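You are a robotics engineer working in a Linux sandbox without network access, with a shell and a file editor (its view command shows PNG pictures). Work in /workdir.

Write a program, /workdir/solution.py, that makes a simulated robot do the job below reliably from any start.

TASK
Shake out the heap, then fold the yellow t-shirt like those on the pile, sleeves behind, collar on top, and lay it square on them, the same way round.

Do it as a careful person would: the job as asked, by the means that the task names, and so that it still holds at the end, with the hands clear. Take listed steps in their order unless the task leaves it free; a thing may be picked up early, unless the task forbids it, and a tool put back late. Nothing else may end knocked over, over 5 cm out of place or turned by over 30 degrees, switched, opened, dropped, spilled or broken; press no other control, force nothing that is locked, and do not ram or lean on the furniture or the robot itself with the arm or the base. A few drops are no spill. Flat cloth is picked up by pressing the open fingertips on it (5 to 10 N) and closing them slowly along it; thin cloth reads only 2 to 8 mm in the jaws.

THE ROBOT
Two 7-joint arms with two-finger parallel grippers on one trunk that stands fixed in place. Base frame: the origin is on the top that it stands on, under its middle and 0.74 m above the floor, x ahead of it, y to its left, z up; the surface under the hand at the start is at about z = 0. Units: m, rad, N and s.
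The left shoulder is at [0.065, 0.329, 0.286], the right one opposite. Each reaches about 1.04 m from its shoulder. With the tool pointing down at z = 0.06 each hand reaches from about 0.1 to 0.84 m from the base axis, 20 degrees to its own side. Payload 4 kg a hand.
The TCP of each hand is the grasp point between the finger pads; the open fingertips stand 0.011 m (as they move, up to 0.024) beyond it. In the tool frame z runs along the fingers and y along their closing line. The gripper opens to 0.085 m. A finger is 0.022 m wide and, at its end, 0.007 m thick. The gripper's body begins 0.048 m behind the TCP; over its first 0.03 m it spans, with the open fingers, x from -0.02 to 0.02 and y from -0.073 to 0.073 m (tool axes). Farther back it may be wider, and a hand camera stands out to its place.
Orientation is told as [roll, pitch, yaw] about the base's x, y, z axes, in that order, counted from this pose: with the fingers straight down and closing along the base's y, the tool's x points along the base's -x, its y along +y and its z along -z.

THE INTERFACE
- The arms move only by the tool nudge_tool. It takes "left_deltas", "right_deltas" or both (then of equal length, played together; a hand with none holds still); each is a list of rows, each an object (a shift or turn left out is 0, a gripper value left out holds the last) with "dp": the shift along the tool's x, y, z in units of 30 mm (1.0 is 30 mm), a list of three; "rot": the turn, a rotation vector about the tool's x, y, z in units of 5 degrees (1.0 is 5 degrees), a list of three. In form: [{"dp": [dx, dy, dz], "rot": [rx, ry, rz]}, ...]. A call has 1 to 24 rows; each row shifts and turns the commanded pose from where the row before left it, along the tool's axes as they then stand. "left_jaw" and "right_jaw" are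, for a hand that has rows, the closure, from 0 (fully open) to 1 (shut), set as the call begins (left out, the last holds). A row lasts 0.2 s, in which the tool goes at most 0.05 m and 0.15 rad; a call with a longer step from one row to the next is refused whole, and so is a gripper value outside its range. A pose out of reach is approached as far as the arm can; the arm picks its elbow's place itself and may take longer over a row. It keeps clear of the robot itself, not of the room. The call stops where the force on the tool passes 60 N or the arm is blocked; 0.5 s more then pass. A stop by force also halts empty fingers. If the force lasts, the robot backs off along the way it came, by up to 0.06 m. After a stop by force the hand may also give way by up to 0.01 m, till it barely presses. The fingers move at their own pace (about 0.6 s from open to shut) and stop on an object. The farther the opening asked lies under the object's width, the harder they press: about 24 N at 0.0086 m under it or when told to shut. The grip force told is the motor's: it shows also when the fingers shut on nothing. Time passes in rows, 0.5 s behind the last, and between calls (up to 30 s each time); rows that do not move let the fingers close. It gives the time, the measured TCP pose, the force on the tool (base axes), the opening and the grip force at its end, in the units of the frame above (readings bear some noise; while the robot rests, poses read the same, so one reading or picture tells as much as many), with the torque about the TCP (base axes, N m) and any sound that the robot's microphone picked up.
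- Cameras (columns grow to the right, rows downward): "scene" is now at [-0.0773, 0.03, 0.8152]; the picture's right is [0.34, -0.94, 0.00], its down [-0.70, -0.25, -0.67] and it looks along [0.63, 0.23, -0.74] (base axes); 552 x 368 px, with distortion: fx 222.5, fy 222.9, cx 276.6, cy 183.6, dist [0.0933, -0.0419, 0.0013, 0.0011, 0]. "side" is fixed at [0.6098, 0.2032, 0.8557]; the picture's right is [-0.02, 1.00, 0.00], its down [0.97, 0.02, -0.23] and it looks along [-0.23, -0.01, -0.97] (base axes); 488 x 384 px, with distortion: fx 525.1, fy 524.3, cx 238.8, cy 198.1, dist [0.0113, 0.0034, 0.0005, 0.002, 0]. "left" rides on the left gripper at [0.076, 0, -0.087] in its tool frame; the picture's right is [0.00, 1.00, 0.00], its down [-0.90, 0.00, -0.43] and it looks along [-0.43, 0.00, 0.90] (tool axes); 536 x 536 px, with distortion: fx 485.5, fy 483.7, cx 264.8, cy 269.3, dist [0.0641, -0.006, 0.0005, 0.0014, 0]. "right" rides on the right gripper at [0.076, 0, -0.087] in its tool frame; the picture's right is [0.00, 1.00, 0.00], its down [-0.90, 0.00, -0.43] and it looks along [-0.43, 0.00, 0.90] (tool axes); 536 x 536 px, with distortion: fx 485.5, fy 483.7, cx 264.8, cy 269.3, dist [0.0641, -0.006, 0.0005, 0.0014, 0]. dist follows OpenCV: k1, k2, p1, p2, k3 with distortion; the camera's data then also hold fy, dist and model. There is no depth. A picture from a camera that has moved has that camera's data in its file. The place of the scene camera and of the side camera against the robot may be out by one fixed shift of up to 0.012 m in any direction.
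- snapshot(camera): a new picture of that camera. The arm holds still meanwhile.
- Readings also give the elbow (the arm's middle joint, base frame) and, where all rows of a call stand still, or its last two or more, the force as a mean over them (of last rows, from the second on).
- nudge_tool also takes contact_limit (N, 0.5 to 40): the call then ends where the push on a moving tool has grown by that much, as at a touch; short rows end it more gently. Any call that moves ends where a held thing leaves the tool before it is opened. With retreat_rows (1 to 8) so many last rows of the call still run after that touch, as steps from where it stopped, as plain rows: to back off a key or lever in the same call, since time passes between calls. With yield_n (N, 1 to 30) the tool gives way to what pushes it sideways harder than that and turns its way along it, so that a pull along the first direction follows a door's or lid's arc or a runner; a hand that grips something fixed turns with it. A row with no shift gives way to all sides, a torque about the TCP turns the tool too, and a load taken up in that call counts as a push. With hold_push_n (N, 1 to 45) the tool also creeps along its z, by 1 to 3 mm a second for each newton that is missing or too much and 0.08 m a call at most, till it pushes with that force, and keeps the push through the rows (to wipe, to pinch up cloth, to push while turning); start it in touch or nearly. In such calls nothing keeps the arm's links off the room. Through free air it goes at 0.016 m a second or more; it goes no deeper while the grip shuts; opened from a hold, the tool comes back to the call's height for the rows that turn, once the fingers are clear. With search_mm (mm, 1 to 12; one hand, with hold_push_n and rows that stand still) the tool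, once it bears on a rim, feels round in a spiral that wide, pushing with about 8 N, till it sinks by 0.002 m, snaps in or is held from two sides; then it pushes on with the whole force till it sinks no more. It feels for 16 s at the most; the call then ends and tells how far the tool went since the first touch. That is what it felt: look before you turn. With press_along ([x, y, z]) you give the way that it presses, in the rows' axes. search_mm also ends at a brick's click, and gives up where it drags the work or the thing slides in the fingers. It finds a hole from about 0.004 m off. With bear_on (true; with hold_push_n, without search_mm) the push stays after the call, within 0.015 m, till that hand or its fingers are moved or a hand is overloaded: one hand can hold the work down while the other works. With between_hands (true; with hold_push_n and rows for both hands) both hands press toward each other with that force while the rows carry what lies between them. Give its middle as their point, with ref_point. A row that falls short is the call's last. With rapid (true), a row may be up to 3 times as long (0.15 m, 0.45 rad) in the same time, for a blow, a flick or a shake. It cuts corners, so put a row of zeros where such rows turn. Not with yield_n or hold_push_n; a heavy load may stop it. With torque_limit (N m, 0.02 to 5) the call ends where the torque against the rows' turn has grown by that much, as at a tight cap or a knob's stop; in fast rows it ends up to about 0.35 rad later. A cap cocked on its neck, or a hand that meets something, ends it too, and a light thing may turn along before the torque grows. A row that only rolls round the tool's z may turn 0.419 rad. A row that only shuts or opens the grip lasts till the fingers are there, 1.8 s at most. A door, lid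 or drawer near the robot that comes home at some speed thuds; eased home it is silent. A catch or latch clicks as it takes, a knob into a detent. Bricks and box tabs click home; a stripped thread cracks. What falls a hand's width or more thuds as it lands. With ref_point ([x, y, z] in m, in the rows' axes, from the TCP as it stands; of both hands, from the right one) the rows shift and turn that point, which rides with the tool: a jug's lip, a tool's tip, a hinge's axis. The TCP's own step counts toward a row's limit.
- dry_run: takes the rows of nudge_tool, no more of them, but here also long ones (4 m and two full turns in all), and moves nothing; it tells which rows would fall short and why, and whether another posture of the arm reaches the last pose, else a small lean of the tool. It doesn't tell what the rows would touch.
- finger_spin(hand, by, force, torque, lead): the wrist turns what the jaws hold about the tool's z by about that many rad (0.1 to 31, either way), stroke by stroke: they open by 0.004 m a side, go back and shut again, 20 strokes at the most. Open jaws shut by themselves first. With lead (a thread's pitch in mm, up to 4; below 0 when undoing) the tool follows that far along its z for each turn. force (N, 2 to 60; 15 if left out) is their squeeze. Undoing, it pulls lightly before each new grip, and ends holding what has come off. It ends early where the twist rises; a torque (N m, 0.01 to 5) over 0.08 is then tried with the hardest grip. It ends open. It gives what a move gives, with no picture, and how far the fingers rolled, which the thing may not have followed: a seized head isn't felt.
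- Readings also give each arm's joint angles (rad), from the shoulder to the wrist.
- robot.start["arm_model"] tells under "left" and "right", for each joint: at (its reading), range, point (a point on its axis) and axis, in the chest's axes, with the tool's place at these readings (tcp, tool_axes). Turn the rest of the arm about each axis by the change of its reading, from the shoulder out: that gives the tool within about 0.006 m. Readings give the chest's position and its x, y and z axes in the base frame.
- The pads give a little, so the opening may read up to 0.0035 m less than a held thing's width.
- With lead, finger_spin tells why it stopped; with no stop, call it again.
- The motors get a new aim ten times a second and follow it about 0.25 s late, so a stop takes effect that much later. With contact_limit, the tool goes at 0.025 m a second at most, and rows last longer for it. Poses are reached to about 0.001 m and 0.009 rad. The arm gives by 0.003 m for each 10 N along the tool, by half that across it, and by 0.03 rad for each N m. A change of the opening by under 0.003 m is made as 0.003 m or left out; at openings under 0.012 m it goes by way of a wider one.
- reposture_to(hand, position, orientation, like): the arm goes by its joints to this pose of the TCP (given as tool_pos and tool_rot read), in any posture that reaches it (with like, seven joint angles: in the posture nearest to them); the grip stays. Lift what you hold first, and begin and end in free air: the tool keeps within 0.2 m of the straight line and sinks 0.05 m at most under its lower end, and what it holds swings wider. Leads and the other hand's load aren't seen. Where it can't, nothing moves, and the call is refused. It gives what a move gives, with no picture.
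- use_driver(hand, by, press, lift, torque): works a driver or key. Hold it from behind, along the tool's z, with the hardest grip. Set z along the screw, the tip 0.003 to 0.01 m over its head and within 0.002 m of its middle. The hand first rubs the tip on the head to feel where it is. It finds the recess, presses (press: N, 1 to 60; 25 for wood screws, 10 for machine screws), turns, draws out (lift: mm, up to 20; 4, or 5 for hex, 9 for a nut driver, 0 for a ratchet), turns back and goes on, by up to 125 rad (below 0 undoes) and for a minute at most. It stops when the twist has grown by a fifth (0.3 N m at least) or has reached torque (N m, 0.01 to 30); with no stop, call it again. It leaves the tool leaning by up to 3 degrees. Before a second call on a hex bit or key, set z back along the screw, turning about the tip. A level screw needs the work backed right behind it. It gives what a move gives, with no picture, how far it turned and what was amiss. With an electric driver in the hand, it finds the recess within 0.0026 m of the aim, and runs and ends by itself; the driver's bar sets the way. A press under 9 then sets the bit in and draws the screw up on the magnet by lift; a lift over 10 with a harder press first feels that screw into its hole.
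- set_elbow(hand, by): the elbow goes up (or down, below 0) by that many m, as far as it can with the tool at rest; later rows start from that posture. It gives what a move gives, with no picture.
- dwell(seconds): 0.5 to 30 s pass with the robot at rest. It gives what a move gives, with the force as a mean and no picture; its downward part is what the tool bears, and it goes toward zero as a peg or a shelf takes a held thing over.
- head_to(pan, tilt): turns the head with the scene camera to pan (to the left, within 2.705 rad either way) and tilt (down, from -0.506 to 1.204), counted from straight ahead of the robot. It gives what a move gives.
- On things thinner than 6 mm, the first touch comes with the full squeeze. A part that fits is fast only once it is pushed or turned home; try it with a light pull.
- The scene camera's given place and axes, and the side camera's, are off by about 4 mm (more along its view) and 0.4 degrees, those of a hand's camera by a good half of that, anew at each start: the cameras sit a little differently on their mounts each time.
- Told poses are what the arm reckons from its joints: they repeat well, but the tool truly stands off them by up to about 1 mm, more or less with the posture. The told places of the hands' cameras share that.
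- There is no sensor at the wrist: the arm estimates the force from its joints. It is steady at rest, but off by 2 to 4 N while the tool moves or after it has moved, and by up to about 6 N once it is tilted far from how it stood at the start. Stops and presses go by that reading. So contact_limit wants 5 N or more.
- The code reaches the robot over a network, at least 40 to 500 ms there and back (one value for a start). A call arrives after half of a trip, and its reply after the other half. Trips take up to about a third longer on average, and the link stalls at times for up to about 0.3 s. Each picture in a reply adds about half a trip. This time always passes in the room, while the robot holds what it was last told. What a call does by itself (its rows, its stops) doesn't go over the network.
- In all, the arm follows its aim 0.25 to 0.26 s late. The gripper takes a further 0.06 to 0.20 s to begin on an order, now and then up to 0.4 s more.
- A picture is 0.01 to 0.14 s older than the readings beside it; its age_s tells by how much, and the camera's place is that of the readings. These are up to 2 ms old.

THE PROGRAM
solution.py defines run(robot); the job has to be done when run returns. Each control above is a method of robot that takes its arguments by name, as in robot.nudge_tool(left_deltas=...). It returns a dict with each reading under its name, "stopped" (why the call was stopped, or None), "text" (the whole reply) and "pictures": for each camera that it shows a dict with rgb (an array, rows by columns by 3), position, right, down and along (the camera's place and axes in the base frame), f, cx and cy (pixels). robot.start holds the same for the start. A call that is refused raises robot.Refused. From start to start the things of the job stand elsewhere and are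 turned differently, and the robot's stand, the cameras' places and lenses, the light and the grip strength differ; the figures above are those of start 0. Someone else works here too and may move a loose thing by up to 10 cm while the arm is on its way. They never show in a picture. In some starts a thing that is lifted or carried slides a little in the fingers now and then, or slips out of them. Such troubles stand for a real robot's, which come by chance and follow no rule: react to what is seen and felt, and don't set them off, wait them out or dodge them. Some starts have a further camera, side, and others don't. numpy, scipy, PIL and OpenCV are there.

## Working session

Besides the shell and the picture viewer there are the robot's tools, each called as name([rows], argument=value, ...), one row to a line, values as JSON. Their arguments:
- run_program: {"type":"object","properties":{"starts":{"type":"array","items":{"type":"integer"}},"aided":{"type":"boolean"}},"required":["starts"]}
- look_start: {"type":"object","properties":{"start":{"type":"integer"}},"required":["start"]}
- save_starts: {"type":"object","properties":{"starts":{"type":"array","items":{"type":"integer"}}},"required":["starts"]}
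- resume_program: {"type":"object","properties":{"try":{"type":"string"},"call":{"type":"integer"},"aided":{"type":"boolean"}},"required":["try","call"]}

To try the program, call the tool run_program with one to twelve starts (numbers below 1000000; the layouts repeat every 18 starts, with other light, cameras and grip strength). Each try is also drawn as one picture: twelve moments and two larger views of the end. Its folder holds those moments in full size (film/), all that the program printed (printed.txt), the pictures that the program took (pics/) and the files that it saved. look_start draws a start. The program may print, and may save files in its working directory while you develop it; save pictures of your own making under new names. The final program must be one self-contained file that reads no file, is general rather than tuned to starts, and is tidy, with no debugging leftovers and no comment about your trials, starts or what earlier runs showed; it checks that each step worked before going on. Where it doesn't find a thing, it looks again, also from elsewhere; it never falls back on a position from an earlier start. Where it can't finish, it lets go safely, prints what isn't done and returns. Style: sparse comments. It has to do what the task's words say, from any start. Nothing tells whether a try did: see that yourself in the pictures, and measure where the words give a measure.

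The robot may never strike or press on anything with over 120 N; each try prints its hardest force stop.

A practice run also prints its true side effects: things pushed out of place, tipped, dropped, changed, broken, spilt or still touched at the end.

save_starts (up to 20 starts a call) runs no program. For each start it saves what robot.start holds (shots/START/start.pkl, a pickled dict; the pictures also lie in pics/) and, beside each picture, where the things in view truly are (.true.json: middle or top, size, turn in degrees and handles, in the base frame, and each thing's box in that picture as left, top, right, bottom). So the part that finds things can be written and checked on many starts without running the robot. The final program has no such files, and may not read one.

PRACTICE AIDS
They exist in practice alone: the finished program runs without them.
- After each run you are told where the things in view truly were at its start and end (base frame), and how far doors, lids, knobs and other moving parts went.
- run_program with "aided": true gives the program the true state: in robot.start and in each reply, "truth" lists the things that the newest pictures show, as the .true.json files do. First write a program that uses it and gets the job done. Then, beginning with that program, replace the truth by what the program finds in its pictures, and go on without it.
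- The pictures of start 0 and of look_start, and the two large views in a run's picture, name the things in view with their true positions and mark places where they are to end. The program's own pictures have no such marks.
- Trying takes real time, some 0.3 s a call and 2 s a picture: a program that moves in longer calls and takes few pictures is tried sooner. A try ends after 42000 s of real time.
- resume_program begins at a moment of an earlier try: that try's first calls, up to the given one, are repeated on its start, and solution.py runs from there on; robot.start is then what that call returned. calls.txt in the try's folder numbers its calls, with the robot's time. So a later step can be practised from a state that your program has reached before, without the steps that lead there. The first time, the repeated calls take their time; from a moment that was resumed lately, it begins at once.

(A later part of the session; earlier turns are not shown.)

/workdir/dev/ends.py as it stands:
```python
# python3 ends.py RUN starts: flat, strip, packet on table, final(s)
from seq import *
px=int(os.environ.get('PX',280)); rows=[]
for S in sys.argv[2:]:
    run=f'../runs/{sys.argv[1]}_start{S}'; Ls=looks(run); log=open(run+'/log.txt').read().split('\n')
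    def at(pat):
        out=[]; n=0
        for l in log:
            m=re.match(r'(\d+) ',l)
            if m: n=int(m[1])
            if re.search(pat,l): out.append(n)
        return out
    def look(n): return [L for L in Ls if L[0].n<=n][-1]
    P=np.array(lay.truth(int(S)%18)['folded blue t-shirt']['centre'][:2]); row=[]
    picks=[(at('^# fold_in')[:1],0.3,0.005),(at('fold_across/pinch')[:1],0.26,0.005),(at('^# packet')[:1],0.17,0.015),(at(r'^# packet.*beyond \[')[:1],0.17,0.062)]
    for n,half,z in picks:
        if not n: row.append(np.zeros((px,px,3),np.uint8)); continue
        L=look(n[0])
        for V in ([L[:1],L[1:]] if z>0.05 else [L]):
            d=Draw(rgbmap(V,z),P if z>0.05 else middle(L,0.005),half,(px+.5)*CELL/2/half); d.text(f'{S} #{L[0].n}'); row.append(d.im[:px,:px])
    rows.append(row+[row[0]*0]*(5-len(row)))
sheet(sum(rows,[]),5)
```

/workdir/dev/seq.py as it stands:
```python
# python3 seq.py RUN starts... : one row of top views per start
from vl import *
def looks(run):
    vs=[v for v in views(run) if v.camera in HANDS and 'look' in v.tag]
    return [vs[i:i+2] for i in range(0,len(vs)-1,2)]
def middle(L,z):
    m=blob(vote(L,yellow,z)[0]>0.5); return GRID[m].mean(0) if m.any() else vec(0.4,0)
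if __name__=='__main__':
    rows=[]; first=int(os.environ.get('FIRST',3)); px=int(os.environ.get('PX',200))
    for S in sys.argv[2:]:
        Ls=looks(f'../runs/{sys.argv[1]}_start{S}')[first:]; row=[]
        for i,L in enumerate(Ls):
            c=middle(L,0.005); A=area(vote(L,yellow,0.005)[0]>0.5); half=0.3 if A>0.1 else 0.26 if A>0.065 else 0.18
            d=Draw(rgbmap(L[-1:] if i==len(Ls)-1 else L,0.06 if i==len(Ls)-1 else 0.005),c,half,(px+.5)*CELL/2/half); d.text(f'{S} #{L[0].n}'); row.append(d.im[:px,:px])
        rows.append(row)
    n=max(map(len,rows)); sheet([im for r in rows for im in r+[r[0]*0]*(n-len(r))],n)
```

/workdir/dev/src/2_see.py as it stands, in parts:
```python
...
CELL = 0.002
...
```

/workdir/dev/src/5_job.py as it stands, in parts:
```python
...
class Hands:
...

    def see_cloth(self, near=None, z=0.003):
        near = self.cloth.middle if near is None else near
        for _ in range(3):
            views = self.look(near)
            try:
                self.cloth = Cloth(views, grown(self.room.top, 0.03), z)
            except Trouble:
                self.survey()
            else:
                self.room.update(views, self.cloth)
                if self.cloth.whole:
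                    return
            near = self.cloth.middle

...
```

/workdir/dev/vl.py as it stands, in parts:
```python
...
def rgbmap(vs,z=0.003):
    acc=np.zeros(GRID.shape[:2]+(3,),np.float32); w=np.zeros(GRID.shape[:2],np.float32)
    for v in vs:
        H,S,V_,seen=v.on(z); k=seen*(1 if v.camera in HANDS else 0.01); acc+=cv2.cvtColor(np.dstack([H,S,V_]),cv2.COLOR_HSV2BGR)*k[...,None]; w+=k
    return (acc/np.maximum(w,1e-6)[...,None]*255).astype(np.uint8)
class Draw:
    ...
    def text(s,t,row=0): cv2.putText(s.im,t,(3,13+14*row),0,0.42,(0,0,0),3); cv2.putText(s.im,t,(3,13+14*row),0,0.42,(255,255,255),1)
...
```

View /workdir/dev/v/a.png

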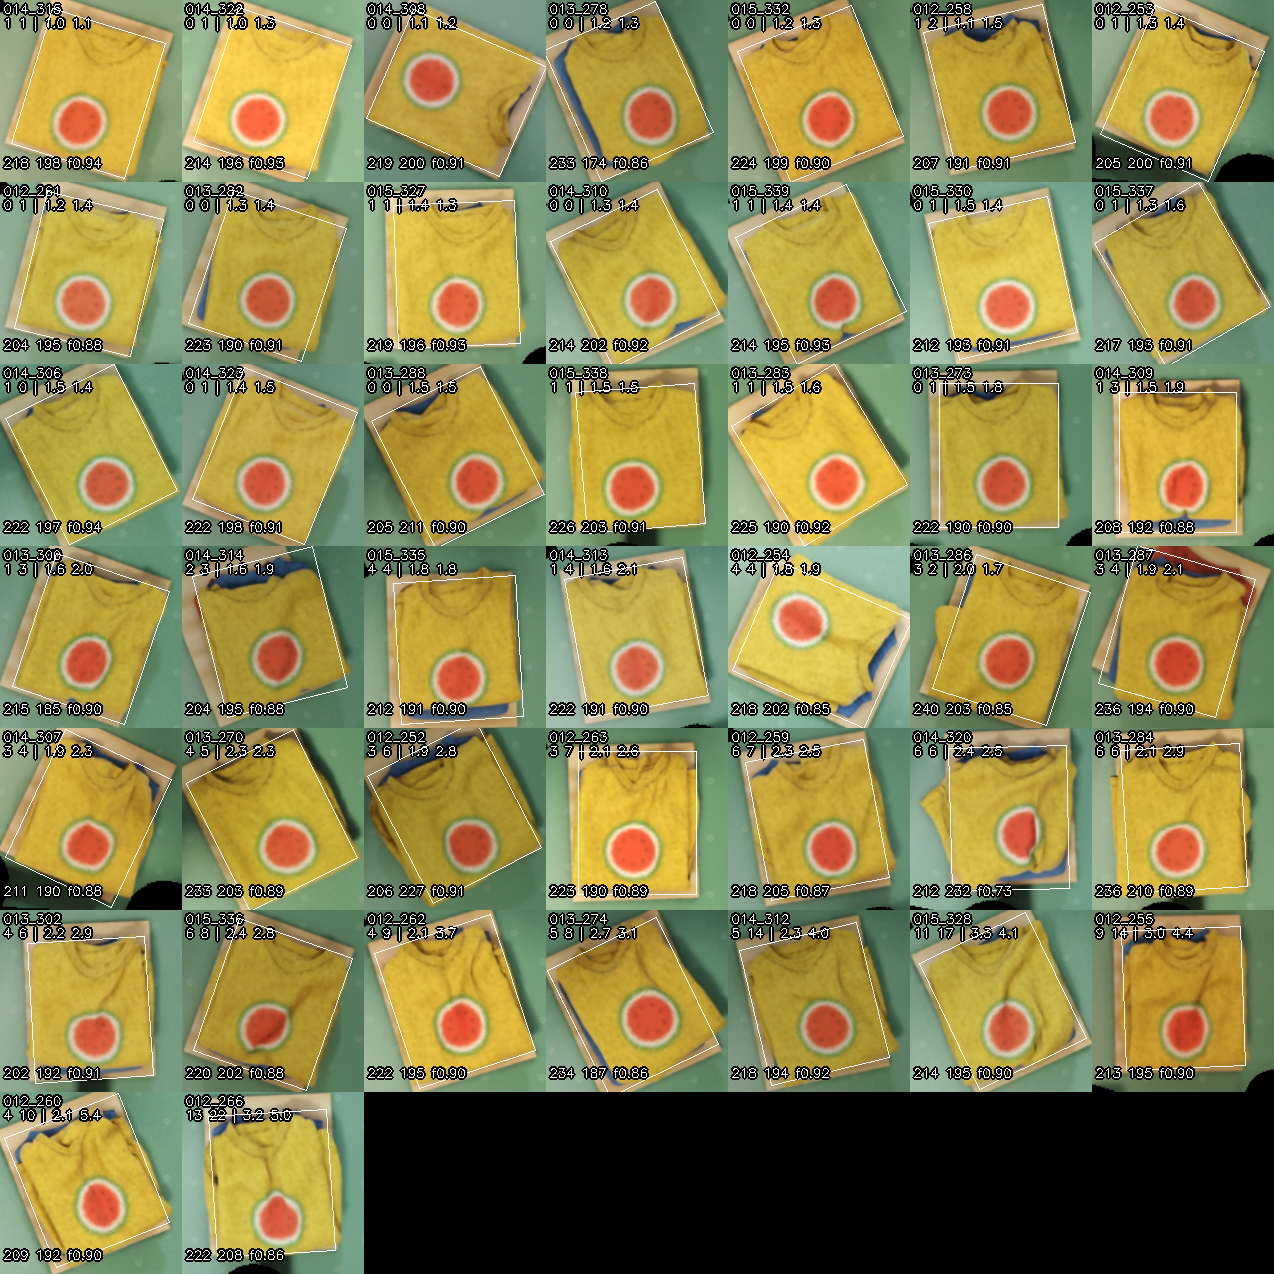

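```bash
cd /workdir/runs; for r in $(grep -l "TROUBLE" 01[0-5]*/log.txt); do echo "== $r"; grep "^#" $r | sed -n '/TROUBLE/,$p' | grep -v "fold_in\|^# frame\|^# pile" | cut -c1-110 | head -9; done 2>/dev/null | head -220
```

```text
== 011_start235/log.txt
# TROUBLE Trouble('the folded shirt is not like those on the pile')
# cloth area 0.041 motif 32 whole True hem 0.00
# lay to [0.255 0.434] 170
# cloth area 0.062 motif 16 whole True hem 0.76 [0.168 0.477] 171.2 False
# lay to [0.515 0.064] -70
# cloth area 0.067 motif 26 whole True hem 0.96 [0.488 0.005] -84.0 False
# lay to [0.515 0.064] -70
# cloth area 0.070 motif 33 whole True hem 0.79 [ 0.441 -0.001] -88.4 False
# lay to [0.515 0.064] -70
== 011_start236/log.txt
# TROUBLE Trouble('the folded shirt is not square on the pile')
# cloth area 0.038 motif 36 whole True hem 0.00
# lay to [0.471 0.297] 130
# cloth area 0.070 motif 27 whole True hem 0.79 [0.713 0.338] 47.4 False
# lay to [ 0.635 -0.026] -70
# TROUBLE OutOfReach('a pose is out of reach')
== 011_start238/log.txt
# TROUBLE Trouble('the folded shirt is not square on the pile')
# cloth area 0.037 motif 38 whole True hem 0.00
# lay to [0.299 0.196] 160
# cloth area 0.035 motif 0 whole True hem 0.43 [0.389 0.189] 90.4 False
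# lay to [0.269 0.206] 160
# cloth area 0.108 motif 32 whole True hem 1.10 [0.597 0.182] 1.6 False
# lay to [0.626 0.055] -20
# cloth area 0.120 motif 36 whole True hem 0.98 [0.658 0.033] -32.6 False
# lay to [0.626 0.055] -20
== 011_start241/log.txt
# TROUBLE Trouble('the folded shirt is not square on the pile')
# cloth area 0.038 motif 38 whole True hem 0.00
# lay to [ 0.344 -0.101] -110
# missed a pinch came up empty
# cloth area 0.043 motif 59 whole True hem 0.00 [ 0.33  -0.082] 54.7 False
# lay to [ 0.344 -0.101] -110
# missed a pinch came up empty
# cloth area 0.040 motif 54 whole True hem 0.00
# lay to [ 0.344 -0.101] -110
== 011_start243/log.txt
# TROUBLE Trouble('a side did not fold straight')
# cloth area 0.105 motif 0 whole True hem 0.42 [ 0.551 -0.069] -37.8 False
# lay to [ 0.342 -0.535] -150
# cloth area 0.094 motif 0 whole True hem 0.81 [ 0.465 -0.366] 85.9 False
# lay to [ 0.557 -0.012] -30
# cloth area 0.128 motif 0 whole True hem 0.79 [ 0.361 -0.13 ] -100.3 False
# lay to [ 0.557 -0.012] -30
# cloth area 0.135 motif 0 whole True hem 1.05 [ 0.602 -0.025] -16.9 False
# lay to [ 0.557 -0.012] -30
== 011_start244/log.txt
# TROUBLE Trouble('a side did not fold straight')
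# cloth area 0.108 motif 0 whole True hem 0.41 [0.222 0.09 ] 159.3 False
# lay to [0.15 0.33] -180
# cloth area 0.093 motif 0 whole True hem 0.83 [0.29  0.139] -79.1 False
# lay to [ 0.616 -0.015] -20
# cloth area 0.146 motif 0 whole True hem 1.15 [ 0.631 -0.02 ] -21.0 True
# packet [0.5501 0.0027] -24.0 size 0.224 0.195 fill 0.91 motif 38 beyond 
# attempt missed a hand has not got all the layers
# packet [0.5306 0.0169] -29.5 size 0.222 0.195 fill 0.92 motif 39 beyond 
== 011_start245/log.txt
# TROUBLE Trouble('the folded shirt is not like those on the pile')
# cloth area 0.042 motif 40 whole True hem 0.01 [0.68 0.05] 22.5 False
# lay to [0.355 0.054] 170
# cloth area 0.073 motif 4 whole True hem 0.59 [ 0.285 -0.063] -139.2 False
# lay to [0.345 0.054] 170
# cloth area 0.080 motif 0 whole True hem 0.86 [0.5   0.215] 57.0 False
# lay to [ 0.606 -0.025] -20
# cloth area 0.130 motif 32 whole True hem 1.14 [ 0.629 -0.044] -24.0 False
# lay to [ 0.606 -0.025] -20
== 012_start252/log.txt
# TROUBLE Trouble('the folded shirt is not like those on the pile')
# cloth area 0.044 motif 35 whole True hem 0.02 [0.365 0.107] 74.8 False
# lay span 0.12 to [0.65 0.2 ] -20.0
# cloth area 0.075 motif 0 whole True hem 0.43 [0.522 0.123] -53.6 False
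# lay span 0.40 to [0.46 0.37] 0.0
# cloth area 0.090 motif 0 whole True hem 0.67 [0.304 0.536] 67.7 False
# lay span 0.40 to [0.45 0.37] 0.0
# misfit left 3
# cloth area 0.094 motif 13 whole False hem 0.79 [0.314 0.227] -70.5 False
== 012_start253/log.txt
# TROUBLE Trouble('forced')
# cloth area 0.039 motif 39 whole True hem 0.00
# lay span 0.12 to [0.6  0.32] -20.0
# cloth area 0.053 motif 0 whole True hem 0.73 [0.241 0.464] -179.9 False
# TROUBLE Trouble('the shirt would not lie flat')
== 012_start254/log.txt
# TROUBLE Trouble('forced')
# cloth area 0.039 motif 33 whole True hem 0.02 [0.434 0.047] 26.2 False
# lay span 0.12 to [0.69 0.02] -50.0
# TROUBLE OutOfReach('a pose is out of reach')
== 012_start255/log.txt
# TROUBLE Trouble('forced')
# cloth area 0.039 motif 35 whole True hem 0.00
# lay span 0.12 to [0.57 0.05] -20.0
# cloth area 0.066 motif 0 whole True hem 0.73 [0.189 0.202] 174.4 False
# lay span 0.40 to [0.44 0.27] 80.0
# cloth area 0.078 motif 0 whole True hem 0.80 [0.581 0.043] 6.8 False
# lay span 0.28 to [0.57 0.06] -20.0
# cloth area 0.101 motif 20 whole True hem 1.15 [0.577 0.056] -20.0 False
# lay span 0.40 to [0.44 0.27] 80.0
== 012_start256/log.txt
# TROUBLE Trouble('a side did not fold straight')
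# cloth area 0.106 motif 0 whole True hem 0.49 [0.629 0.023] -26.9 False
# lay span 0.12 to [0.65 0.05] -20.0
# missed a pinch came up empty
# cloth area 0.107 motif 0 whole True hem 0.45 [0.629 0.021] -27.4 False
# lay span 0.40 to [0.59 0.09] -20.0
# cloth area 0.100 motif 0 whole True hem 0.62 [ 0.353 -0.035] -99.7 False
# lay span 0.40 to [0.59 0.09] -20.0
# cloth area 0.094 motif 0 whole True hem 0.72 [ 0.304 -0.026] -107.4 False
== 012_start258/log.txt
# TROUBLE Trouble('forced')
# cloth area 0.037 motif 42 whole True hem 0.00
# lay span 0.12 to [ 0.64 -0.01] -20.0
# cloth area 0.091 motif 0 whole True hem 0.15 [ 0.612 -0.003] -21.3 False
# lay span 0.40 to [0.46 0.34] 0.0
# cloth area 0.084 motif 0 whole True hem 0.62 [0.265 0.162] -73.7 False
# TROUBLE Trouble('the shirt would not lie flat')
== 012_start259/log.txt
# TROUBLE Trouble('forced')
# cloth area 0.041 motif 40 whole True hem 0.00
# lay span 0.12 to [ 0.59 -0.01] -20.0
# missed a pinch came up empty
# cloth area 0.040 motif 41 whole True hem 0.00
# lay span 0.40 to [ 0.58 -0.46] 10.0
# cloth area 0.071 motif 6 whole True hem 0.66 [ 0.214 -0.568] -145.4 False
# lay span 0.40 to [0.45 0.19] 70.0
# cloth area 0.073 motif 0 whole True hem 0.73 [ 0.366 -0.203] -84.2 False
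== 012_start260/log.txt
# TROUBLE Trouble('forced')
# cloth area 0.038 motif 37 whole True hem 0.00
# lay span 0.12 to [ 0.33 -0.11] -80.0
# cloth area 0.081 motif 0 whole True hem 0.19 [ 0.4   -0.012] -51.3 False
# TROUBLE Trouble('the shirt would not lie flat')
== 012_start261/log.txt
# TROUBLE Trouble('forced')
# cloth area 0.037 motif 28 whole True hem 0.00
# lay span 0.12 to [ 0.58 -0.03] -30.0
# cloth area 0.042 motif 0 whole True hem 0.53 [0.468 0.267] 77.3 False
# lay span 0.40 to [0.48 0.2 ] 70.0
# cloth area 0.064 motif 0 whole True hem 0.44 [0.205 0.022] 160.5 False
# lay span 0.40 to [0.48 0.2 ] 70.0
# cloth area 0.074 motif 0 whole True hem 0.64 [ 0.574 -0.053] -4.2 False
# lay span 0.40 to [0.48 0.2 ] 70.0
== 012_start262/log.txt
# TROUBLE Trouble('forced')
# cloth area 0.041 motif 35 whole True hem 0.00
# lay span 0.12 to [ 0.64 -0.01] -20.0
# cloth area 0.097 motif 0 whole True hem 0.12 [ 0.604 -0.026] -25.0 False
# lay span 0.40 to [0.46 0.33] 0.0
# cloth area 0.086 motif 0 whole True hem 0.78 [0.294 0.487] 69.1 False
# lay span 0.28 to [ 0.64 -0.02] -20.0
# cloth area 0.137 motif 0 whole True hem 1.13 [ 0.642 -0.03 ] -18.2 True
# FLAT AGAIN
== 012_start263/log.txt
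# TROUBLE Trouble('forced')
# cloth area 0.039 motif 41 whole True hem 0.00
# lay span 0.12 to [0.68 0.01] -10.0
# missed a pinch came up empty
# cloth area 0.040 motif 42 whole True hem 0.00
# lay span 0.40 to [0.66 0.  ] -10.0
# cloth area 0.068 motif 3 whole True hem 0.15 [ 0.307 -0.053] -144.1 False
# lay span 0.40 to [0.66 0.  ] -10.0
# cloth area 0.075 motif 0 whole True hem 0.76 [0.246 0.006] -161.8 False
== 012_start266/log.txt
# TROUBLE Trouble('forced')
# cloth area 0.042 motif 33 whole True hem 0.00
# lay span 0.12 to [0.59 0.17] -20.0
# cloth area 0.053 motif 0 whole True hem 0.60 [0.48  0.249] -7.3 False
# lay span 0.40 to [0.51 0.19] -20.0
# cloth area 0.108 motif 0 whole True hem 0.92 [0.252 0.076] -99.8 False
# lay span 0.28 to [0.56 0.18] -20.0
# cloth area 0.117 motif 0 whole True hem 1.13 [0.574 0.182] -17.9 False
# TROUBLE Trouble('the shirt would not lie flat')
== 013_start284/log.txt
# TROUBLE Trouble('the folded shirt is not like those on the pile')
# cloth area 0.046 motif 35 whole True hem 0.08 [0.302 0.08 ] 47.2 False
# lay span 0.12 to [0.58 0.21] -10.0
# missed a pinch came up empty
# cloth area 0.045 motif 34 whole True hem 0.05 [0.294 0.083] 48.7 False
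# lay span 0.40 to [0.53 0.18] -20.0
# cloth area 0.086 motif 13 whole True hem 0.64 [0.178 0.25 ] -175.5 False
# TROUBLE Trouble('the shirt would not lie flat')
== 013_start286/log.txt
# TROUBLE Trouble('the folded shirt is not square on the pile')
# cloth area 0.043 motif 45 whole True hem 0.07 [ 0.475 -0.157] 29.0 False
# lay span 0.12 to [ 0.29 -0.07] -90.0
# missed a pinch came up empty
# cloth area 0.042 motif 44 whole True hem 0.05 [ 0.468 -0.154] 29.6 False
# TROUBLE Trouble('the shirt would not lie flat')
== 013_start287/log.txt
# TROUBLE Trouble('the folded shirt is not square on the pile')
== 014_start320/log.txt
# TROUBLE Trouble('the folded shirt is not like those on the pile')
# cloth area 0.038 motif 36 whole True hem 0.00
# lay span 0.12 to [0.57 0.16] -20.0
# cloth area 0.082 motif 0 whole True hem 0.19 [0.521 0.246] 3.6 False
# TROUBLE Trouble('the shirt would not lie flat')
== 015_start325/log.txt
# TROUBLE Trouble('the shirt could not be pinched')
== 015_start329/log.txt
# TROUBLE Trouble('the shirt could not be pinched')
== 015_start334/log.txt
# TROUBLE Trouble('stopped in row 4 (left hand): the arm was blocked (hand on the other arm); the commanded po
# cloth area 0.096 motif 14 whole True hem 0.95 [0.435 0.389] 43.3 False
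# lay span 0.28 to [ 0.65 -0.02] -20.0
# TROUBLE Trouble('stopped in row 4 (left hand): the arm was blocked (hand on the other arm); the commanded po
```

```bash
cd /workdir/dev; cat > rd.py <<'EOF'
# redo sequences: looks after the first TROUBLE, plus the end film frame
from seq import *
rows=[]; px=170
for a in sys.argv[1:]:
    R,S=a.split(':'); run=f'../runs/{R}_start{S}'; log=open(run+'/log.txt').read()
    i=log.index('# TROUBLE'); n=int(re.findall(r'^(\d+) ',log[:i],re.M)[-1]); Ls=[L for L in looks(run) if L[0].n>n and 'see_cloth' in L[0].tag][:6]; row=[]
    for L in Ls:
        d=Draw(rgbmap(L,0.005),middle(L,0.005),0.3,(px+.5)*CELL/2/0.3); d.text(f'{S} #{L[0].n}'); row.append(d.im[:px,:px])
    f=cv2.imread(sorted(glob.glob(run+'/film/*.png'))[-1]); f=cv2.resize(f,(255,px))
    rows.append(np.hstack(row+[row[0]*0]*(6-len(row))+[f]))
cv2.imwrite('v/a.png',np.vstack(rows))
EOF
python3 rd.py 012:252 012:255 012:258 012:259 012:261 012:262 012:263 012:266
```

```text
(no output)
```

View /workdir/dev/v/a.png

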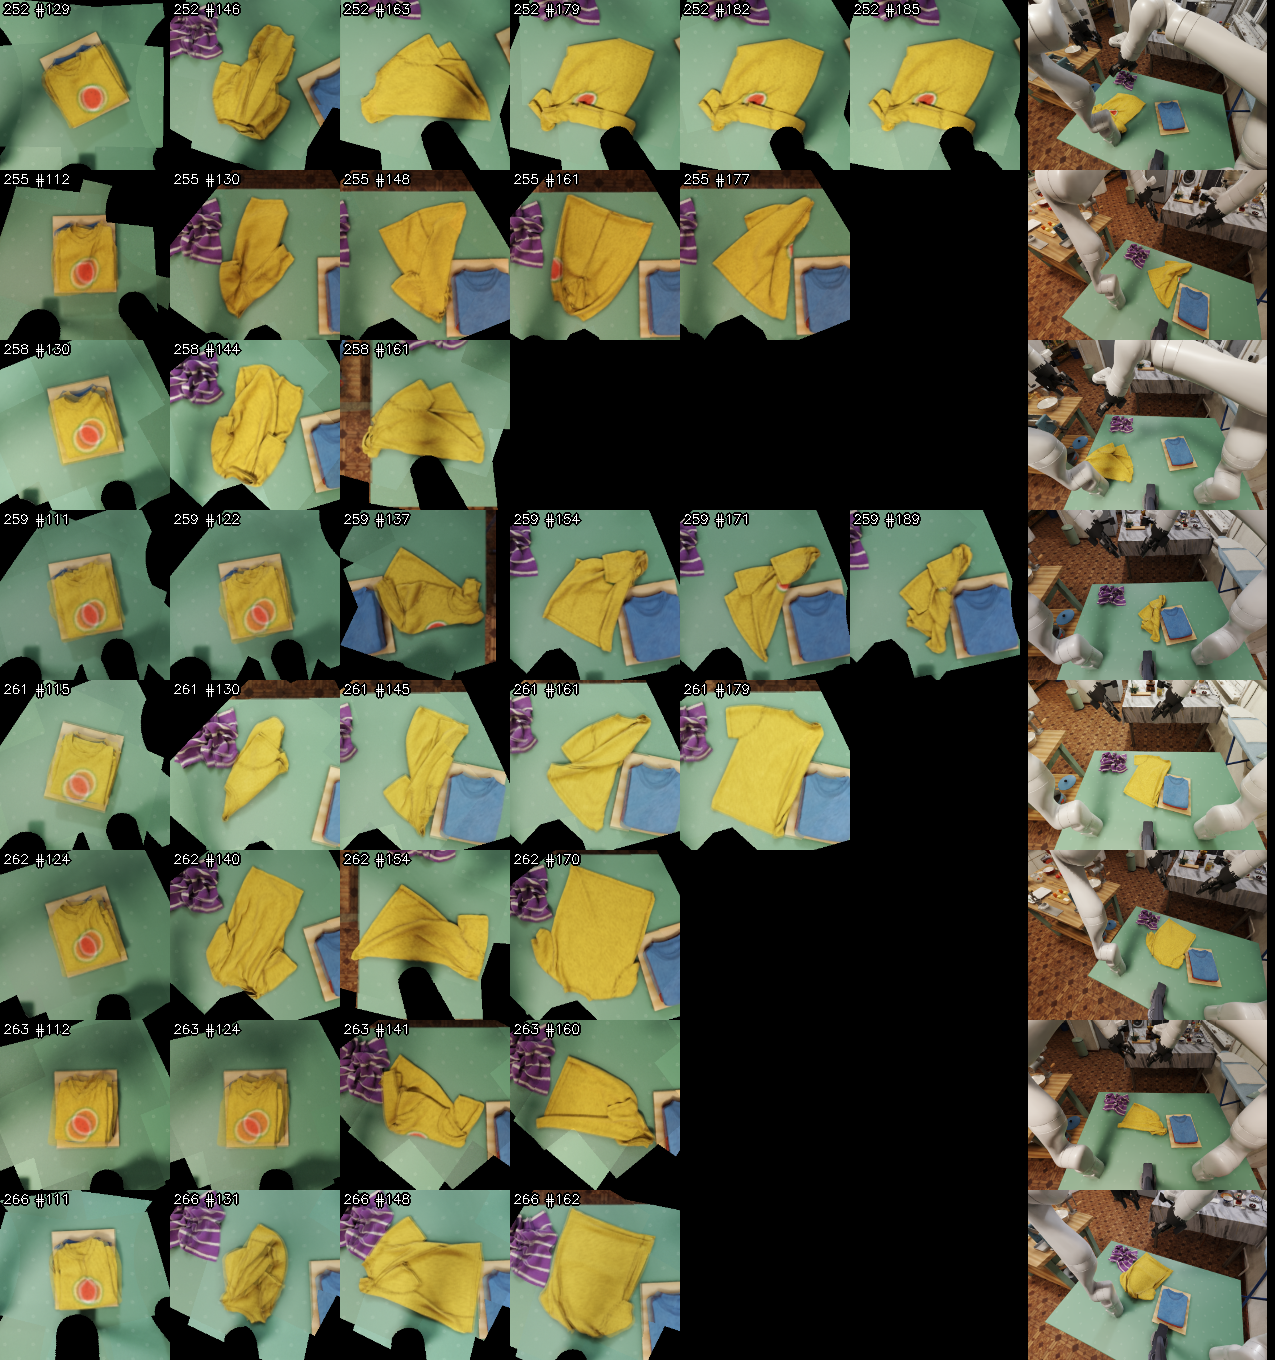

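run_program(starts=[342,343,344,345,347,349,350,351,352,356,358,359])

```text
start 342: the program ran to its end; ended at 254 s after 123 calls; force stops 0; side effects: none; picture: runs/016_start342/film.png
truly, at the start (base frame, m): yellow t-shirt middle [0.596, 0.237, 0.032], its own corners (two of the hem, then the upper outer ends) [[0.518, 0.221, 0.001], [0.588, 0.239, 0.001], [0.659, 0.146, 0.001], [0.53, 0.305, 0.001]], the middle of its top edge [0.682, 0.226, 0.005], 21% lying open; folded blue t-shirt middle [0.349, -0.025, 0.041], turned -63.0 degrees; folded red t-shirt middle [0.352, -0.033, 0.02], turned -65.0 degrees; washing board middle [0.351, -0.028, 0.005], turned -64.0 degrees; purple towel middle [0.598, 0.524, 0.016], its own corners [[0.53, 0.397, 0.001], [0.693, 0.419, 0.012], [0.653, 0.626, 0.001], [0.509, 0.628, 0.001]], 29% lying open
truly, at the end (base frame, m): yellow t-shirt middle [0.341, -0.035, 0.066], its own corners (two of the hem, then the upper outer ends) [[0.39, 0.063, 0.058], [0.405, -0.016, 0.07], [0.362, -0.059, 0.065], [0.297, 0.052, 0.062]], the middle of its top edge [0.426, 0.028, 0.053], 28% lying open; purple towel middle [0.597, 0.523, 0.016], its own corners [[0.508, 0.387, 0.001], [0.693, 0.419, 0.012], [0.653, 0.626, 0.001], [0.509, 0.628, 0.001]], 30% lying open

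start 343: the program ran to its end; ended at 253 s after 124 calls; force stops 0; side effects: none; picture: runs/016_start343/film.png
truly, at the start (base frame, m): yellow t-shirt middle [0.505, 0.145, 0.032], its own corners (two of the hem, then the upper outer ends) [[0.46, 0.21, 0.001], [0.505, 0.152, 0.001], [0.447, 0.051, 0.001], [0.542, 0.232, 0.001]], the middle of its top edge [0.53, 0.061, 0.005], 20% lying open; folded blue t-shirt middle [0.195, 0.133, 0.041], turned -115.0 degrees; folded red t-shirt middle [0.195, 0.128, 0.02], turned -116.0 degrees; washing board middle [0.194, 0.131, 0.005], turned -116.0 degrees
truly, at the end (base frame, m): yellow t-shirt middle [0.187, 0.136, 0.065], its own corners (two of the hem, then the upper outer ends) [[0.29, 0.149, 0.068], [0.239, 0.069, 0.06], [0.178, 0.109, 0.057], [0.218, 0.193, 0.068]], the middle of its top edge [0.268, 0.11, 0.053], 27% lying open
truly, parts that move: noodle machine crank turns from 0 (shut) to 360 (open) degrees: 0 at the start, 0 to 0 on the way, 0 at the end

start 344: the program ran to its end; ended at 240 s after 119 calls; force stops 0; side effects: none; picture: runs/016_start344/film.png
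truly, at the start (base frame, m): yellow t-shirt middle [0.589, -0.22, 0.032], its own corners (two of the hem, then the upper outer ends) [[0.577, -0.142, 0.001], [0.591, -0.213, 0.001], [0.495, -0.279, 0.001], [0.66, -0.158, 0.001]], the middle of its top edge [0.574, -0.306, 0.005], 21% lying open; folded blue t-shirt middle [0.296, -0.019, 0.041], turned 156.0 degrees; folded red t-shirt middle [0.295, -0.017, 0.02], turned 154.0 degrees; washing board middle [0.293, -0.018, 0.005], turned 155.0 degrees
truly, at the end (base frame, m): yellow t-shirt middle [0.307, -0.011, 0.065], its own corners (two of the hem, then the upper outer ends) [[0.31, -0.1, 0.065], [0.22, -0.056, 0.066], [0.201, -0.001, 0.065], [0.365, -0.054, 0.065]], the middle of its top edge [0.271, -0.109, 0.053], 28% lying open

start 345: the program ran to its end; ended at 261 s after 126 calls; force stops 0; side effects: none; picture: runs/016_start345/film.png
truly, at the start (base frame, m): yellow t-shirt middle [0.502, 0.165, 0.032], its own corners (two of the hem, then the upper outer ends) [[0.423, 0.171, 0.001], [0.496, 0.169, 0.001], [0.538, 0.06, 0.001], [0.459, 0.249, 0.001]], the middle of its top edge [0.582, 0.13, 0.005], 20% lying open; folded blue t-shirt middle [0.254, -0.148, 0.041], turned -88.0 degrees; folded red t-shirt middle [0.257, -0.152, 0.02], turned -90.0 degrees; washing board middle [0.254, -0.15, 0.005], turned -89.0 degrees; purple towel middle [0.498, 0.423, 0.016], its own corners [[0.43, 0.297, 0.001], [0.593, 0.319, 0.012], [0.553, 0.526, 0.001], [0.409, 0.528, 0.001]], 29% lying open
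truly, at the end (base frame, m): yellow t-shirt middle [0.248, -0.154, 0.066], its own corners (two of the hem, then the upper outer ends) [[0.327, -0.105, 0.063], [0.314, -0.167, 0.067], [0.278, -0.205, 0.061], [0.259, -0.107, 0.06]], the middle of its top edge [0.346, -0.15, 0.053], 27% lying open; purple towel middle [0.498, 0.423, 0.016], its own corners [[0.413, 0.289, 0.001], [0.593, 0.319, 0.012], [0.553, 0.526, 0.001], [0.409, 0.528, 0.001]], 29% lying open

start 347: the program ran to its end; ended at 269 s after 127 calls; force stops 0; side effects: none; picture: runs/016_start347/film.png
truly, at the start (base frame, m): yellow t-shirt middle [0.435, 0.198, 0.032], its own corners (two of the hem, then the upper outer ends) [[0.357, 0.187, 0.001], [0.428, 0.201, 0.001], [0.494, 0.105, 0.001], [0.373, 0.27, 0.001]], the middle of its top edge [0.521, 0.184, 0.005], 20% lying open; purple towel middle [0.498, 0.473, 0.016], its own corners [[0.43, 0.347, 0.001], [0.593, 0.369, 0.012], [0.553, 0.576, 0.001], [0.409, 0.578, 0.001]], 29% lying open; folded blue t-shirt middle [0.224, -0.115, 0.041], turned -103.0 degrees; folded red t-shirt middle [0.223, -0.124, 0.02], turned -104.0 degrees; washing board middle [0.224, -0.118, 0.005], turned -104.0 degrees
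truly, at the end (base frame, m): yellow t-shirt middle [0.219, -0.118, 0.067], its own corners (two of the hem, then the upper outer ends) [[0.308, -0.088, 0.063], [0.267, -0.163, 0.071], [0.24, -0.123, 0.066], [0.257, -0.058, 0.064]], the middle of its top edge [0.306, -0.145, 0.053], 27% lying open; purple towel middle [0.498, 0.473, 0.016], its own corners [[0.426, 0.343, 0.001], [0.593, 0.369, 0.012], [0.553, 0.576, 0.001], [0.409, 0.578, 0.001]], 29% lying open

start 349: the program ran to its end; ended at 265 s after 122 calls; force stops 0; side effects: none; picture: runs/016_start349/film.png
truly, at the start (base frame, m): yellow t-shirt middle [0.522, 0.073, 0.032], its own corners (two of the hem, then the upper outer ends) [[0.444, 0.058, 0.001], [0.515, 0.075, 0.001], [0.584, -0.019, 0.001], [0.457, 0.142, 0.001]], the middle of its top edge [0.608, 0.061, 0.005], 21% lying open; purple towel middle [0.548, 0.323, 0.016], its own corners [[0.48, 0.197, 0.001], [0.643, 0.219, 0.012], [0.603, 0.426, 0.001], [0.459, 0.428, 0.001]], 29% lying open; folded blue t-shirt middle [0.271, -0.216, 0.041], turned -80.0 degrees; folded red t-shirt middle [0.275, -0.214, 0.02], turned -81.0 degrees; washing board middle [0.272, -0.218, 0.005], turned -80.0 degrees
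truly, at the end (base frame, m): yellow t-shirt middle [0.261, -0.214, 0.067], its own corners (two of the hem, then the upper outer ends) [[0.333, -0.17, 0.065], [0.335, -0.22, 0.068], [0.277, -0.256, 0.064], [0.255, -0.144, 0.066]], the middle of its top edge [0.363, -0.191, 0.053], 25% lying open; noodle machine crank middle [0.374, 0.844, 0.187], turned to 0.0 degrees (shut 0.0, open 360.0); purple towel middle [0.547, 0.323, 0.015], its own corners [[0.441, 0.185, 0.001], [0.644, 0.219, 0.011], [0.603, 0.426, 0.001], [0.459, 0.428, 0.001]], 30% lying open; folded blue t-shirt middle [0.271, -0.216, 0.041], turned -80.0 degrees; folded red t-shirt middle [0.275, -0.214, 0.02], turned -81.0 degrees; washing board middle [0.272, -0.218, 0.005], turned -80.0 degrees
truly, parts that move: noodle machine crank turns from 0 (shut) to 360 (open) degrees: 0 at the start, 0 to 0 on the way, 0 at the end

start 350: the program ran to its end; ended at 258 s after 120 calls; force stops 0; side effects: none; picture: runs/016_start350/film.png
truly, at the start (base frame, m): yellow t-shirt middle [0.568, -0.01, 0.032], its own corners (two of the hem, then the upper outer ends) [[0.489, -0.001, 0.001], [0.561, -0.006, 0.001], [0.599, -0.116, 0.001], [0.526, 0.075, 0.001]], the middle of its top edge [0.646, -0.047, 0.005], 21% lying open; folded blue t-shirt middle [0.35, -0.243, 0.041], turned -68.0 degrees; folded red t-shirt middle [0.354, -0.248, 0.02], turned -69.0 degrees; washing board middle [0.352, -0.245, 0.005], turned -68.0 degrees; purple towel middle [0.598, 0.273, 0.016], its own corners [[0.53, 0.147, 0.001], [0.693, 0.169, 0.012], [0.653, 0.376, 0.001], [0.509, 0.378, 0.001]], 29% lying open
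truly, at the end (base frame, m): yellow t-shirt middle [0.345, -0.25, 0.064], its own corners (two of the hem, then the upper outer ends) [[0.407, -0.171, 0.062], [0.442, -0.244, 0.065], [0.366, -0.299, 0.068], [0.348, -0.177, 0.06]], the middle of its top edge [0.448, -0.214, 0.053], 28% lying open; noodle machine crank middle [0.424, 0.794, 0.187], turned to 0.0 degrees (shut 0.0, open 360.0); folded blue t-shirt middle [0.35, -0.243, 0.041], turned -68.0 degrees; folded red t-shirt middle [0.354, -0.248, 0.02], turned -69.0 degrees; washing board middle [0.352, -0.245, 0.005], turned -68.0 degrees; purple towel middle [0.598, 0.273, 0.016], its own corners [[0.523, 0.142, 0.001], [0.693, 0.169, 0.012], [0.653, 0.376, 0.001], [0.509, 0.378, 0.001]], 29% lying open
truly, parts that move: noodle machine crank turns from 0 (shut) to 360 (open) degrees: 0 at the start, 0 to 0 on the way, 0 at the end

start 351: the program ran to its end; ended at 303 s after 124 calls; force stops 0; side effects: none; picture: runs/016_start351/film.png
truly, at the start (base frame, m): yellow t-shirt middle [0.51, 0.068, 0.032], its own corners (two of the hem, then the upper outer ends) [[0.431, 0.067, 0.001], [0.504, 0.072, 0.001], [0.555, -0.033, 0.001], [0.459, 0.147, 0.001]], the middle of its top edge [0.593, 0.041, 0.005], 21% lying open; folded blue t-shirt middle [0.284, -0.182, 0.041], turned -107.0 degrees; folded red t-shirt middle [0.283, -0.188, 0.02], turned -108.0 degrees; washing board middle [0.283, -0.184, 0.005], turned -108.0 degrees; purple towel middle [0.548, 0.323, 0.016], its own corners [[0.48, 0.197, 0.001], [0.643, 0.219, 0.012], [0.603, 0.426, 0.001], [0.459, 0.428, 0.001]], 29% lying open
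truly, at the end (base frame, m): yellow t-shirt middle [0.276, -0.179, 0.065], its own corners (two of the hem, then the upper outer ends) [[0.352, -0.172, 0.065], [0.272, -0.281, 0.065], [0.288, -0.223, 0.062], [0.326, -0.126, 0.06]], the middle of its top edge [0.375, -0.223, 0.053], 28% lying open; purple towel middle [0.547, 0.322, 0.015], its own corners [[0.439, 0.178, 0.001], [0.646, 0.219, 0.009], [0.603, 0.426, 0.001], [0.459, 0.428, 0.001]], 31% lying open; folded blue t-shirt middle [0.284, -0.182, 0.041], turned -107.0 degrees; folded red t-shirt middle [0.283, -0.188, 0.02], turned -108.0 degrees; washing board middle [0.283, -0.184, 0.005], turned -108.0 degrees
truly, parts that move: noodle machine crank turns from 0 (shut) to 360 (open) degrees: 0 at the start, 0 to 0 on the way, 0 at the end

start 352: the program ran to its end; ended at 219 s after 118 calls; force stops 0; side effects: none; picture: runs/016_start352/film.png
truly, at the start (base frame, m): yellow t-shirt middle [0.595, 0.055, 0.032], its own corners (two of the hem, then the upper outer ends) [[0.517, 0.068, 0.001], [0.589, 0.06, 0.001], [0.622, -0.052, 0.001], [0.558, 0.143, 0.001]], the middle of its top edge [0.672, 0.015, 0.005], 21% lying open; folded blue t-shirt middle [0.337, -0.235, 0.041], turned -72.0 degrees; folded red t-shirt middle [0.341, -0.236, 0.02], turned -73.0 degrees; purple towel middle [0.598, 0.324, 0.016], its own corners [[0.53, 0.197, 0.001], [0.693, 0.219, 0.012], [0.653, 0.426, 0.001], [0.509, 0.428, 0.001]], 29% lying open; washing board middle [0.338, -0.237, 0.005], turned -73.0 degrees
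truly, at the end (base frame, m): yellow t-shirt middle [0.335, -0.229, 0.066], its own corners (two of the hem, then the upper outer ends) [[0.414, -0.182, 0.072], [0.402, -0.232, 0.077], [0.351, -0.263, 0.061], [0.355, -0.172, 0.061]], the middle of its top edge [0.432, -0.215, 0.056], 25% lying open; noodle machine crank middle [0.424, 0.844, 0.187], turned to 0.0 degrees (shut 0.0, open 360.0); folded blue t-shirt middle [0.337, -0.235, 0.041], turned -72.0 degrees; folded red t-shirt middle [0.341, -0.236, 0.02], turned -73.0 degrees; washing board middle [0.338, -0.237, 0.005], turned -73.0 degrees; purple towel middle [0.597, 0.323, 0.015], its own corners [[0.506, 0.186, 0.001], [0.693, 0.219, 0.012], [0.653, 0.426, 0.001], [0.509, 0.428, 0.001]], 30% lying open
truly, parts that move: noodle machine crank turns from 0 (shut) to 360 (open) degrees: 0 at the start, 0 to 0 on the way, 0 at the end

start 356: the program ran to its end; ended at 285 s after 125 calls; force stops 0; side effects: none; picture: runs/016_start356/film.png
truly, at the start (base frame, m): yellow t-shirt middle [0.479, 0.248, 0.032], its own corners (two of the hem, then the upper outer ends) [[0.402, 0.228, 0.001], [0.472, 0.25, 0.001], [0.546, 0.16, 0.001], [0.411, 0.313, 0.001]], the middle of its top edge [0.566, 0.241, 0.005], 20% lying open; folded blue t-shirt middle [0.223, -0.025, 0.041], turned -87.0 degrees; folded red t-shirt middle [0.228, -0.027, 0.02], turned -88.0 degrees; washing board middle [0.224, -0.027, 0.005], turned -87.0 degrees; purple towel middle [0.498, 0.523, 0.016], its own corners [[0.43, 0.397, 0.001], [0.593, 0.419, 0.012], [0.553, 0.626, 0.001], [0.409, 0.628, 0.001]], 29% lying open
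truly, at the end (base frame, m): yellow t-shirt middle [0.223, -0.019, 0.068], its own corners (two of the hem, then the upper outer ends) [[0.294, 0.033, 0.068], [0.281, -0.049, 0.075], [0.219, -0.05, 0.069], [0.238, 0.029, 0.07]], the middle of its top edge [0.313, -0.026, 0.053], 24% lying open; purple towel middle [0.498, 0.523, 0.016], its own corners [[0.413, 0.389, 0.001], [0.593, 0.419, 0.012], [0.553, 0.626, 0.001], [0.409, 0.628, 0.001]], 29% lying open

start 358: the program ran to its end; ended at 288 s after 123 calls; force stops 0; side effects: none; picture: runs/016_start358/film.png
truly, at the start (base frame, m): yellow t-shirt middle [0.616, -0.087, 0.032], its own corners (two of the hem, then the upper outer ends) [[0.537, -0.095, 0.001], [0.609, -0.084, 0.001], [0.669, -0.183, 0.001], [0.557, -0.012, 0.001]], the middle of its top edge [0.7, -0.106, 0.005], 20% lying open; folded blue t-shirt middle [0.362, -0.233, 0.041], turned -109.0 degrees; purple towel middle [0.598, 0.273, 0.016], its own corners [[0.53, 0.147, 0.001], [0.693, 0.169, 0.012], [0.653, 0.376, 0.001], [0.509, 0.378, 0.001]], 29% lying open; folded red t-shirt middle [0.361, -0.238, 0.02], turned -110.0 degrees; washing board middle [0.362, -0.235, 0.005], turned -109.0 degrees
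truly, at the end (base frame, m): yellow t-shirt middle [0.356, -0.236, 0.066], its own corners (two of the hem, then the upper outer ends) [[0.433, -0.226, 0.067], [0.407, -0.297, 0.071], [0.368, -0.236, 0.066], [0.404, -0.164, 0.061]], the middle of its top edge [0.448, -0.271, 0.053], 28% lying open; noodle machine crank middle [0.424, 0.794, 0.187], turned to 0.0 degrees (shut 0.0, open 360.0); folded blue t-shirt middle [0.362, -0.233, 0.041], turned -109.0 degrees; folded red t-shirt middle [0.361, -0.238, 0.02], turned -110.0 degrees; washing board middle [0.362, -0.235, 0.005], turned -109.0 degrees; purple towel middle [0.597, 0.273, 0.015], its own corners [[0.488, 0.132, 0.001], [0.693, 0.169, 0.012], [0.653, 0.376, 0.001], [0.509, 0.378, 0.001]], 31% lying open
truly, parts that move: noodle machine crank turns from 0 (shut) to 360 (open) degrees: 0 at the start, 0 to 0 on the way, 0 at the end

start 359: the program ran to its end; ended at 337 s after 133 calls; force stops 0; side effects: none; picture: runs/016_start359/film.png
truly, at the start (base frame, m): yellow t-shirt middle [0.545, -0.063, 0.032], its own corners (two of the hem, then the upper outer ends) [[0.468, -0.081, 0.001], [0.538, -0.061, 0.001], [0.61, -0.153, 0.001], [0.479, 0.004, 0.001]], the middle of its top edge [0.632, -0.073, 0.005], 20% lying open; folded blue t-shirt middle [0.363, -0.31, 0.041], turned -112.0 degrees; folded red t-shirt middle [0.361, -0.312, 0.02], turned -113.0 degrees; washing board middle [0.362, -0.312, 0.005], turned -113.0 degrees; purple towel middle [0.598, 0.223, 0.016], its own corners [[0.53, 0.097, 0.001], [0.693, 0.119, 0.012], [0.653, 0.326, 0.001], [0.509, 0.328, 0.001]], 29% lying open
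truly, at the end (base frame, m): yellow t-shirt middle [0.354, -0.306, 0.064], its own corners (two of the hem, then the upper outer ends) [[0.443, -0.293, 0.066], [0.395, -0.385, 0.062], [0.353, -0.364, 0.061], [0.384, -0.24, 0.061]], the middle of its top edge [0.456, -0.352, 0.055], 28% lying open; noodle machine crank middle [0.424, 0.744, 0.187], turned to 0.0 degrees (shut 0.0, open 360.0); folded blue t-shirt middle [0.363, -0.31, 0.041], turned -112.0 degrees; folded red t-shirt middle [0.361, -0.312, 0.02], turned -113.0 degrees; washing board middle [0.362, -0.312, 0.005], turned -113.0 degrees
truly, parts that move: noodle machine crank turns from 0 (shut) to 360 (open) degrees: 0 at the start, 0 to 0 on the way, 0 at the end
```

```bash
cd /workdir/dev; for s in 342 343 344 345 347 349 350 351 352 356 358 359; do echo "== $s"; grep "^#" ../runs/016_start$s/log.txt | grep -v "fold_in\|^# frame\|^# lay\|^# cloth" | cut -c1-150; done; PX=250 python3 ends.py 016 342 343 344 345 347 349
```

```text
== 342
# pile [ 0.3483 -0.0275] 26.6 top 0.057 size 0.214 0.185
# packet [0.5418 0.2369] -20.4 size 0.224 0.198 fill 0.87 motif 35 beyond 
# packet [ 0.3463 -0.0281] 30.4 size 0.220 0.203 fill 0.87 motif 30 beyond [[-6, 16], [7, 1], [-2, 16], [11, 2]]
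# DONE
== 343
# pile [0.1914 0.1323] -24.4 top 0.048 size 0.220 0.186
# packet [0.4983 0.4488] -1.4 size 0.217 0.198 fill 0.91 motif 33 beyond 
# packet [0.1919 0.1325] -22.4 size 0.219 0.200 fill 0.88 motif 32 beyond [[-4, 11], [3, 3], [-4, 11], [3, 4]]
# DONE
== 344
# pile [ 0.2936 -0.0184] -113.5 top 0.047 size 0.222 0.182
# packet [0.5984 0.034 ] -72.8 size 0.225 0.201 fill 0.90 motif 34 beyond 
# packet [ 0.2997 -0.0167] -116.1 size 0.220 0.204 fill 0.91 motif 34 beyond [[0, 10], [-10, 11], [8, 1], [-2, 20]]
# DONE
== 345
# pile [ 0.2542 -0.1509] 2.3 top 0.058 size 0.216 0.181
# packet [0.4869 0.0888] -27.5 size 0.228 0.186 fill 0.87 motif 35 beyond 
# packet [ 0.2572 -0.1532] 6.0 size 0.220 0.187 fill 0.90 motif 34 beyond [[-1, 7], [11, -2], [-7, 12], [5, -7]]
# DONE
== 347
# pile [ 0.2251 -0.1174] -12.7 top 0.058 size 0.214 0.186
# packet [0.4856 0.1086] -27.1 size 0.226 0.189 fill 0.90 motif 34 beyond 
# packet [ 0.2231 -0.1213] -8.1 size 0.208 0.196 fill 0.91 motif 27 beyond [[-12, 9], [4, 1], [-10, 17], [6, -8]]
# DONE
== 349
# pile [ 0.271  -0.2176] 10.9 top 0.057 size 0.213 0.184
# packet [0.5514 0.0345] -11.5 size 0.224 0.185 fill 0.87 motif 33 beyond 
# packet [ 0.2713 -0.2152] 11.5 size 0.213 0.183 fill 0.90 motif 35 beyond [[0, 3], [1, -4], [-2, -2], [0, 0]]
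# DONE
== 350
# pile [ 0.3495 -0.2464] 22.9 top 0.052 size 0.216 0.186
# packet [0.4056 0.0488] -56.9 size 0.216 0.187 fill 0.94 motif 35 beyond 
# packet [ 0.3527 -0.2468] 24.4 size 0.217 0.190 fill 0.93 motif 32 beyond [[1, 3], [6, 1], [-5, 6], [0, -2]]
# DONE
== 351
# pile [ 0.2852 -0.1817] -17.0 top 0.054 size 0.216 0.183
# packet [0.526  0.0333] -26.4 size 0.226 0.188 fill 0.92 motif 33 beyond 
# packet [ 0.2885 -0.183 ] -19.0 size 0.227 0.189 fill 0.91 motif 34 beyond [[12, -1], [6, 8], [5, 0], [-1, 7]]
# DONE
== 352
# pile [ 0.3339 -0.2346] 18.3 top 0.059 size 0.218 0.186
# packet [0.5445 0.0237] -22.3 size 0.217 0.190 fill 0.92 motif 33 beyond 
# packet [ 0.3402 -0.2269] 14.6 size 0.212 0.185 fill 0.89 motif 25 beyond [[11, -2], [-1, 1], [-6, -13], [-18, 12]]
# DONE
== 356
# pile [ 0.2262 -0.0223] 2.0 top 0.052 size 0.221 0.181
# packet [0.4799 0.2303] -15.1 size 0.217 0.183 fill 0.90 motif 31 beyond 
# packet [ 0.2322 -0.0198] -1.1 size 0.202 0.186 fill 0.88 motif 22 beyond [[2, -1], [-9, 5], [-11, -6], [-21, 10]]
# DONE
== 358
# pile [ 0.3599 -0.2359] -17.6 top 0.057 size 0.217 0.185
# packet [0.3897 0.0621] -56.3 size 0.221 0.194 fill 0.91 motif 30 beyond 
# packet [ 0.3614 -0.2405] -17.0 size 0.216 0.201 fill 0.89 motif 33 beyond [[1, 5], [3, 11], [-4, 13], [-2, 3]]
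# DONE
== 359
# pile [ 0.3611 -0.3113] -21.3 top 0.057 size 0.215 0.185
# packet [ 0.3655 -0.0066] -69.4 size 0.222 0.189 fill 0.90 motif 30 beyond 
# packet [ 0.3636 -0.312 ] -21.9 size 0.228 0.186 fill 0.92 motif 33 beyond [[10, 0], [8, 2], [5, -1], [3, 2]]
# DONE
```

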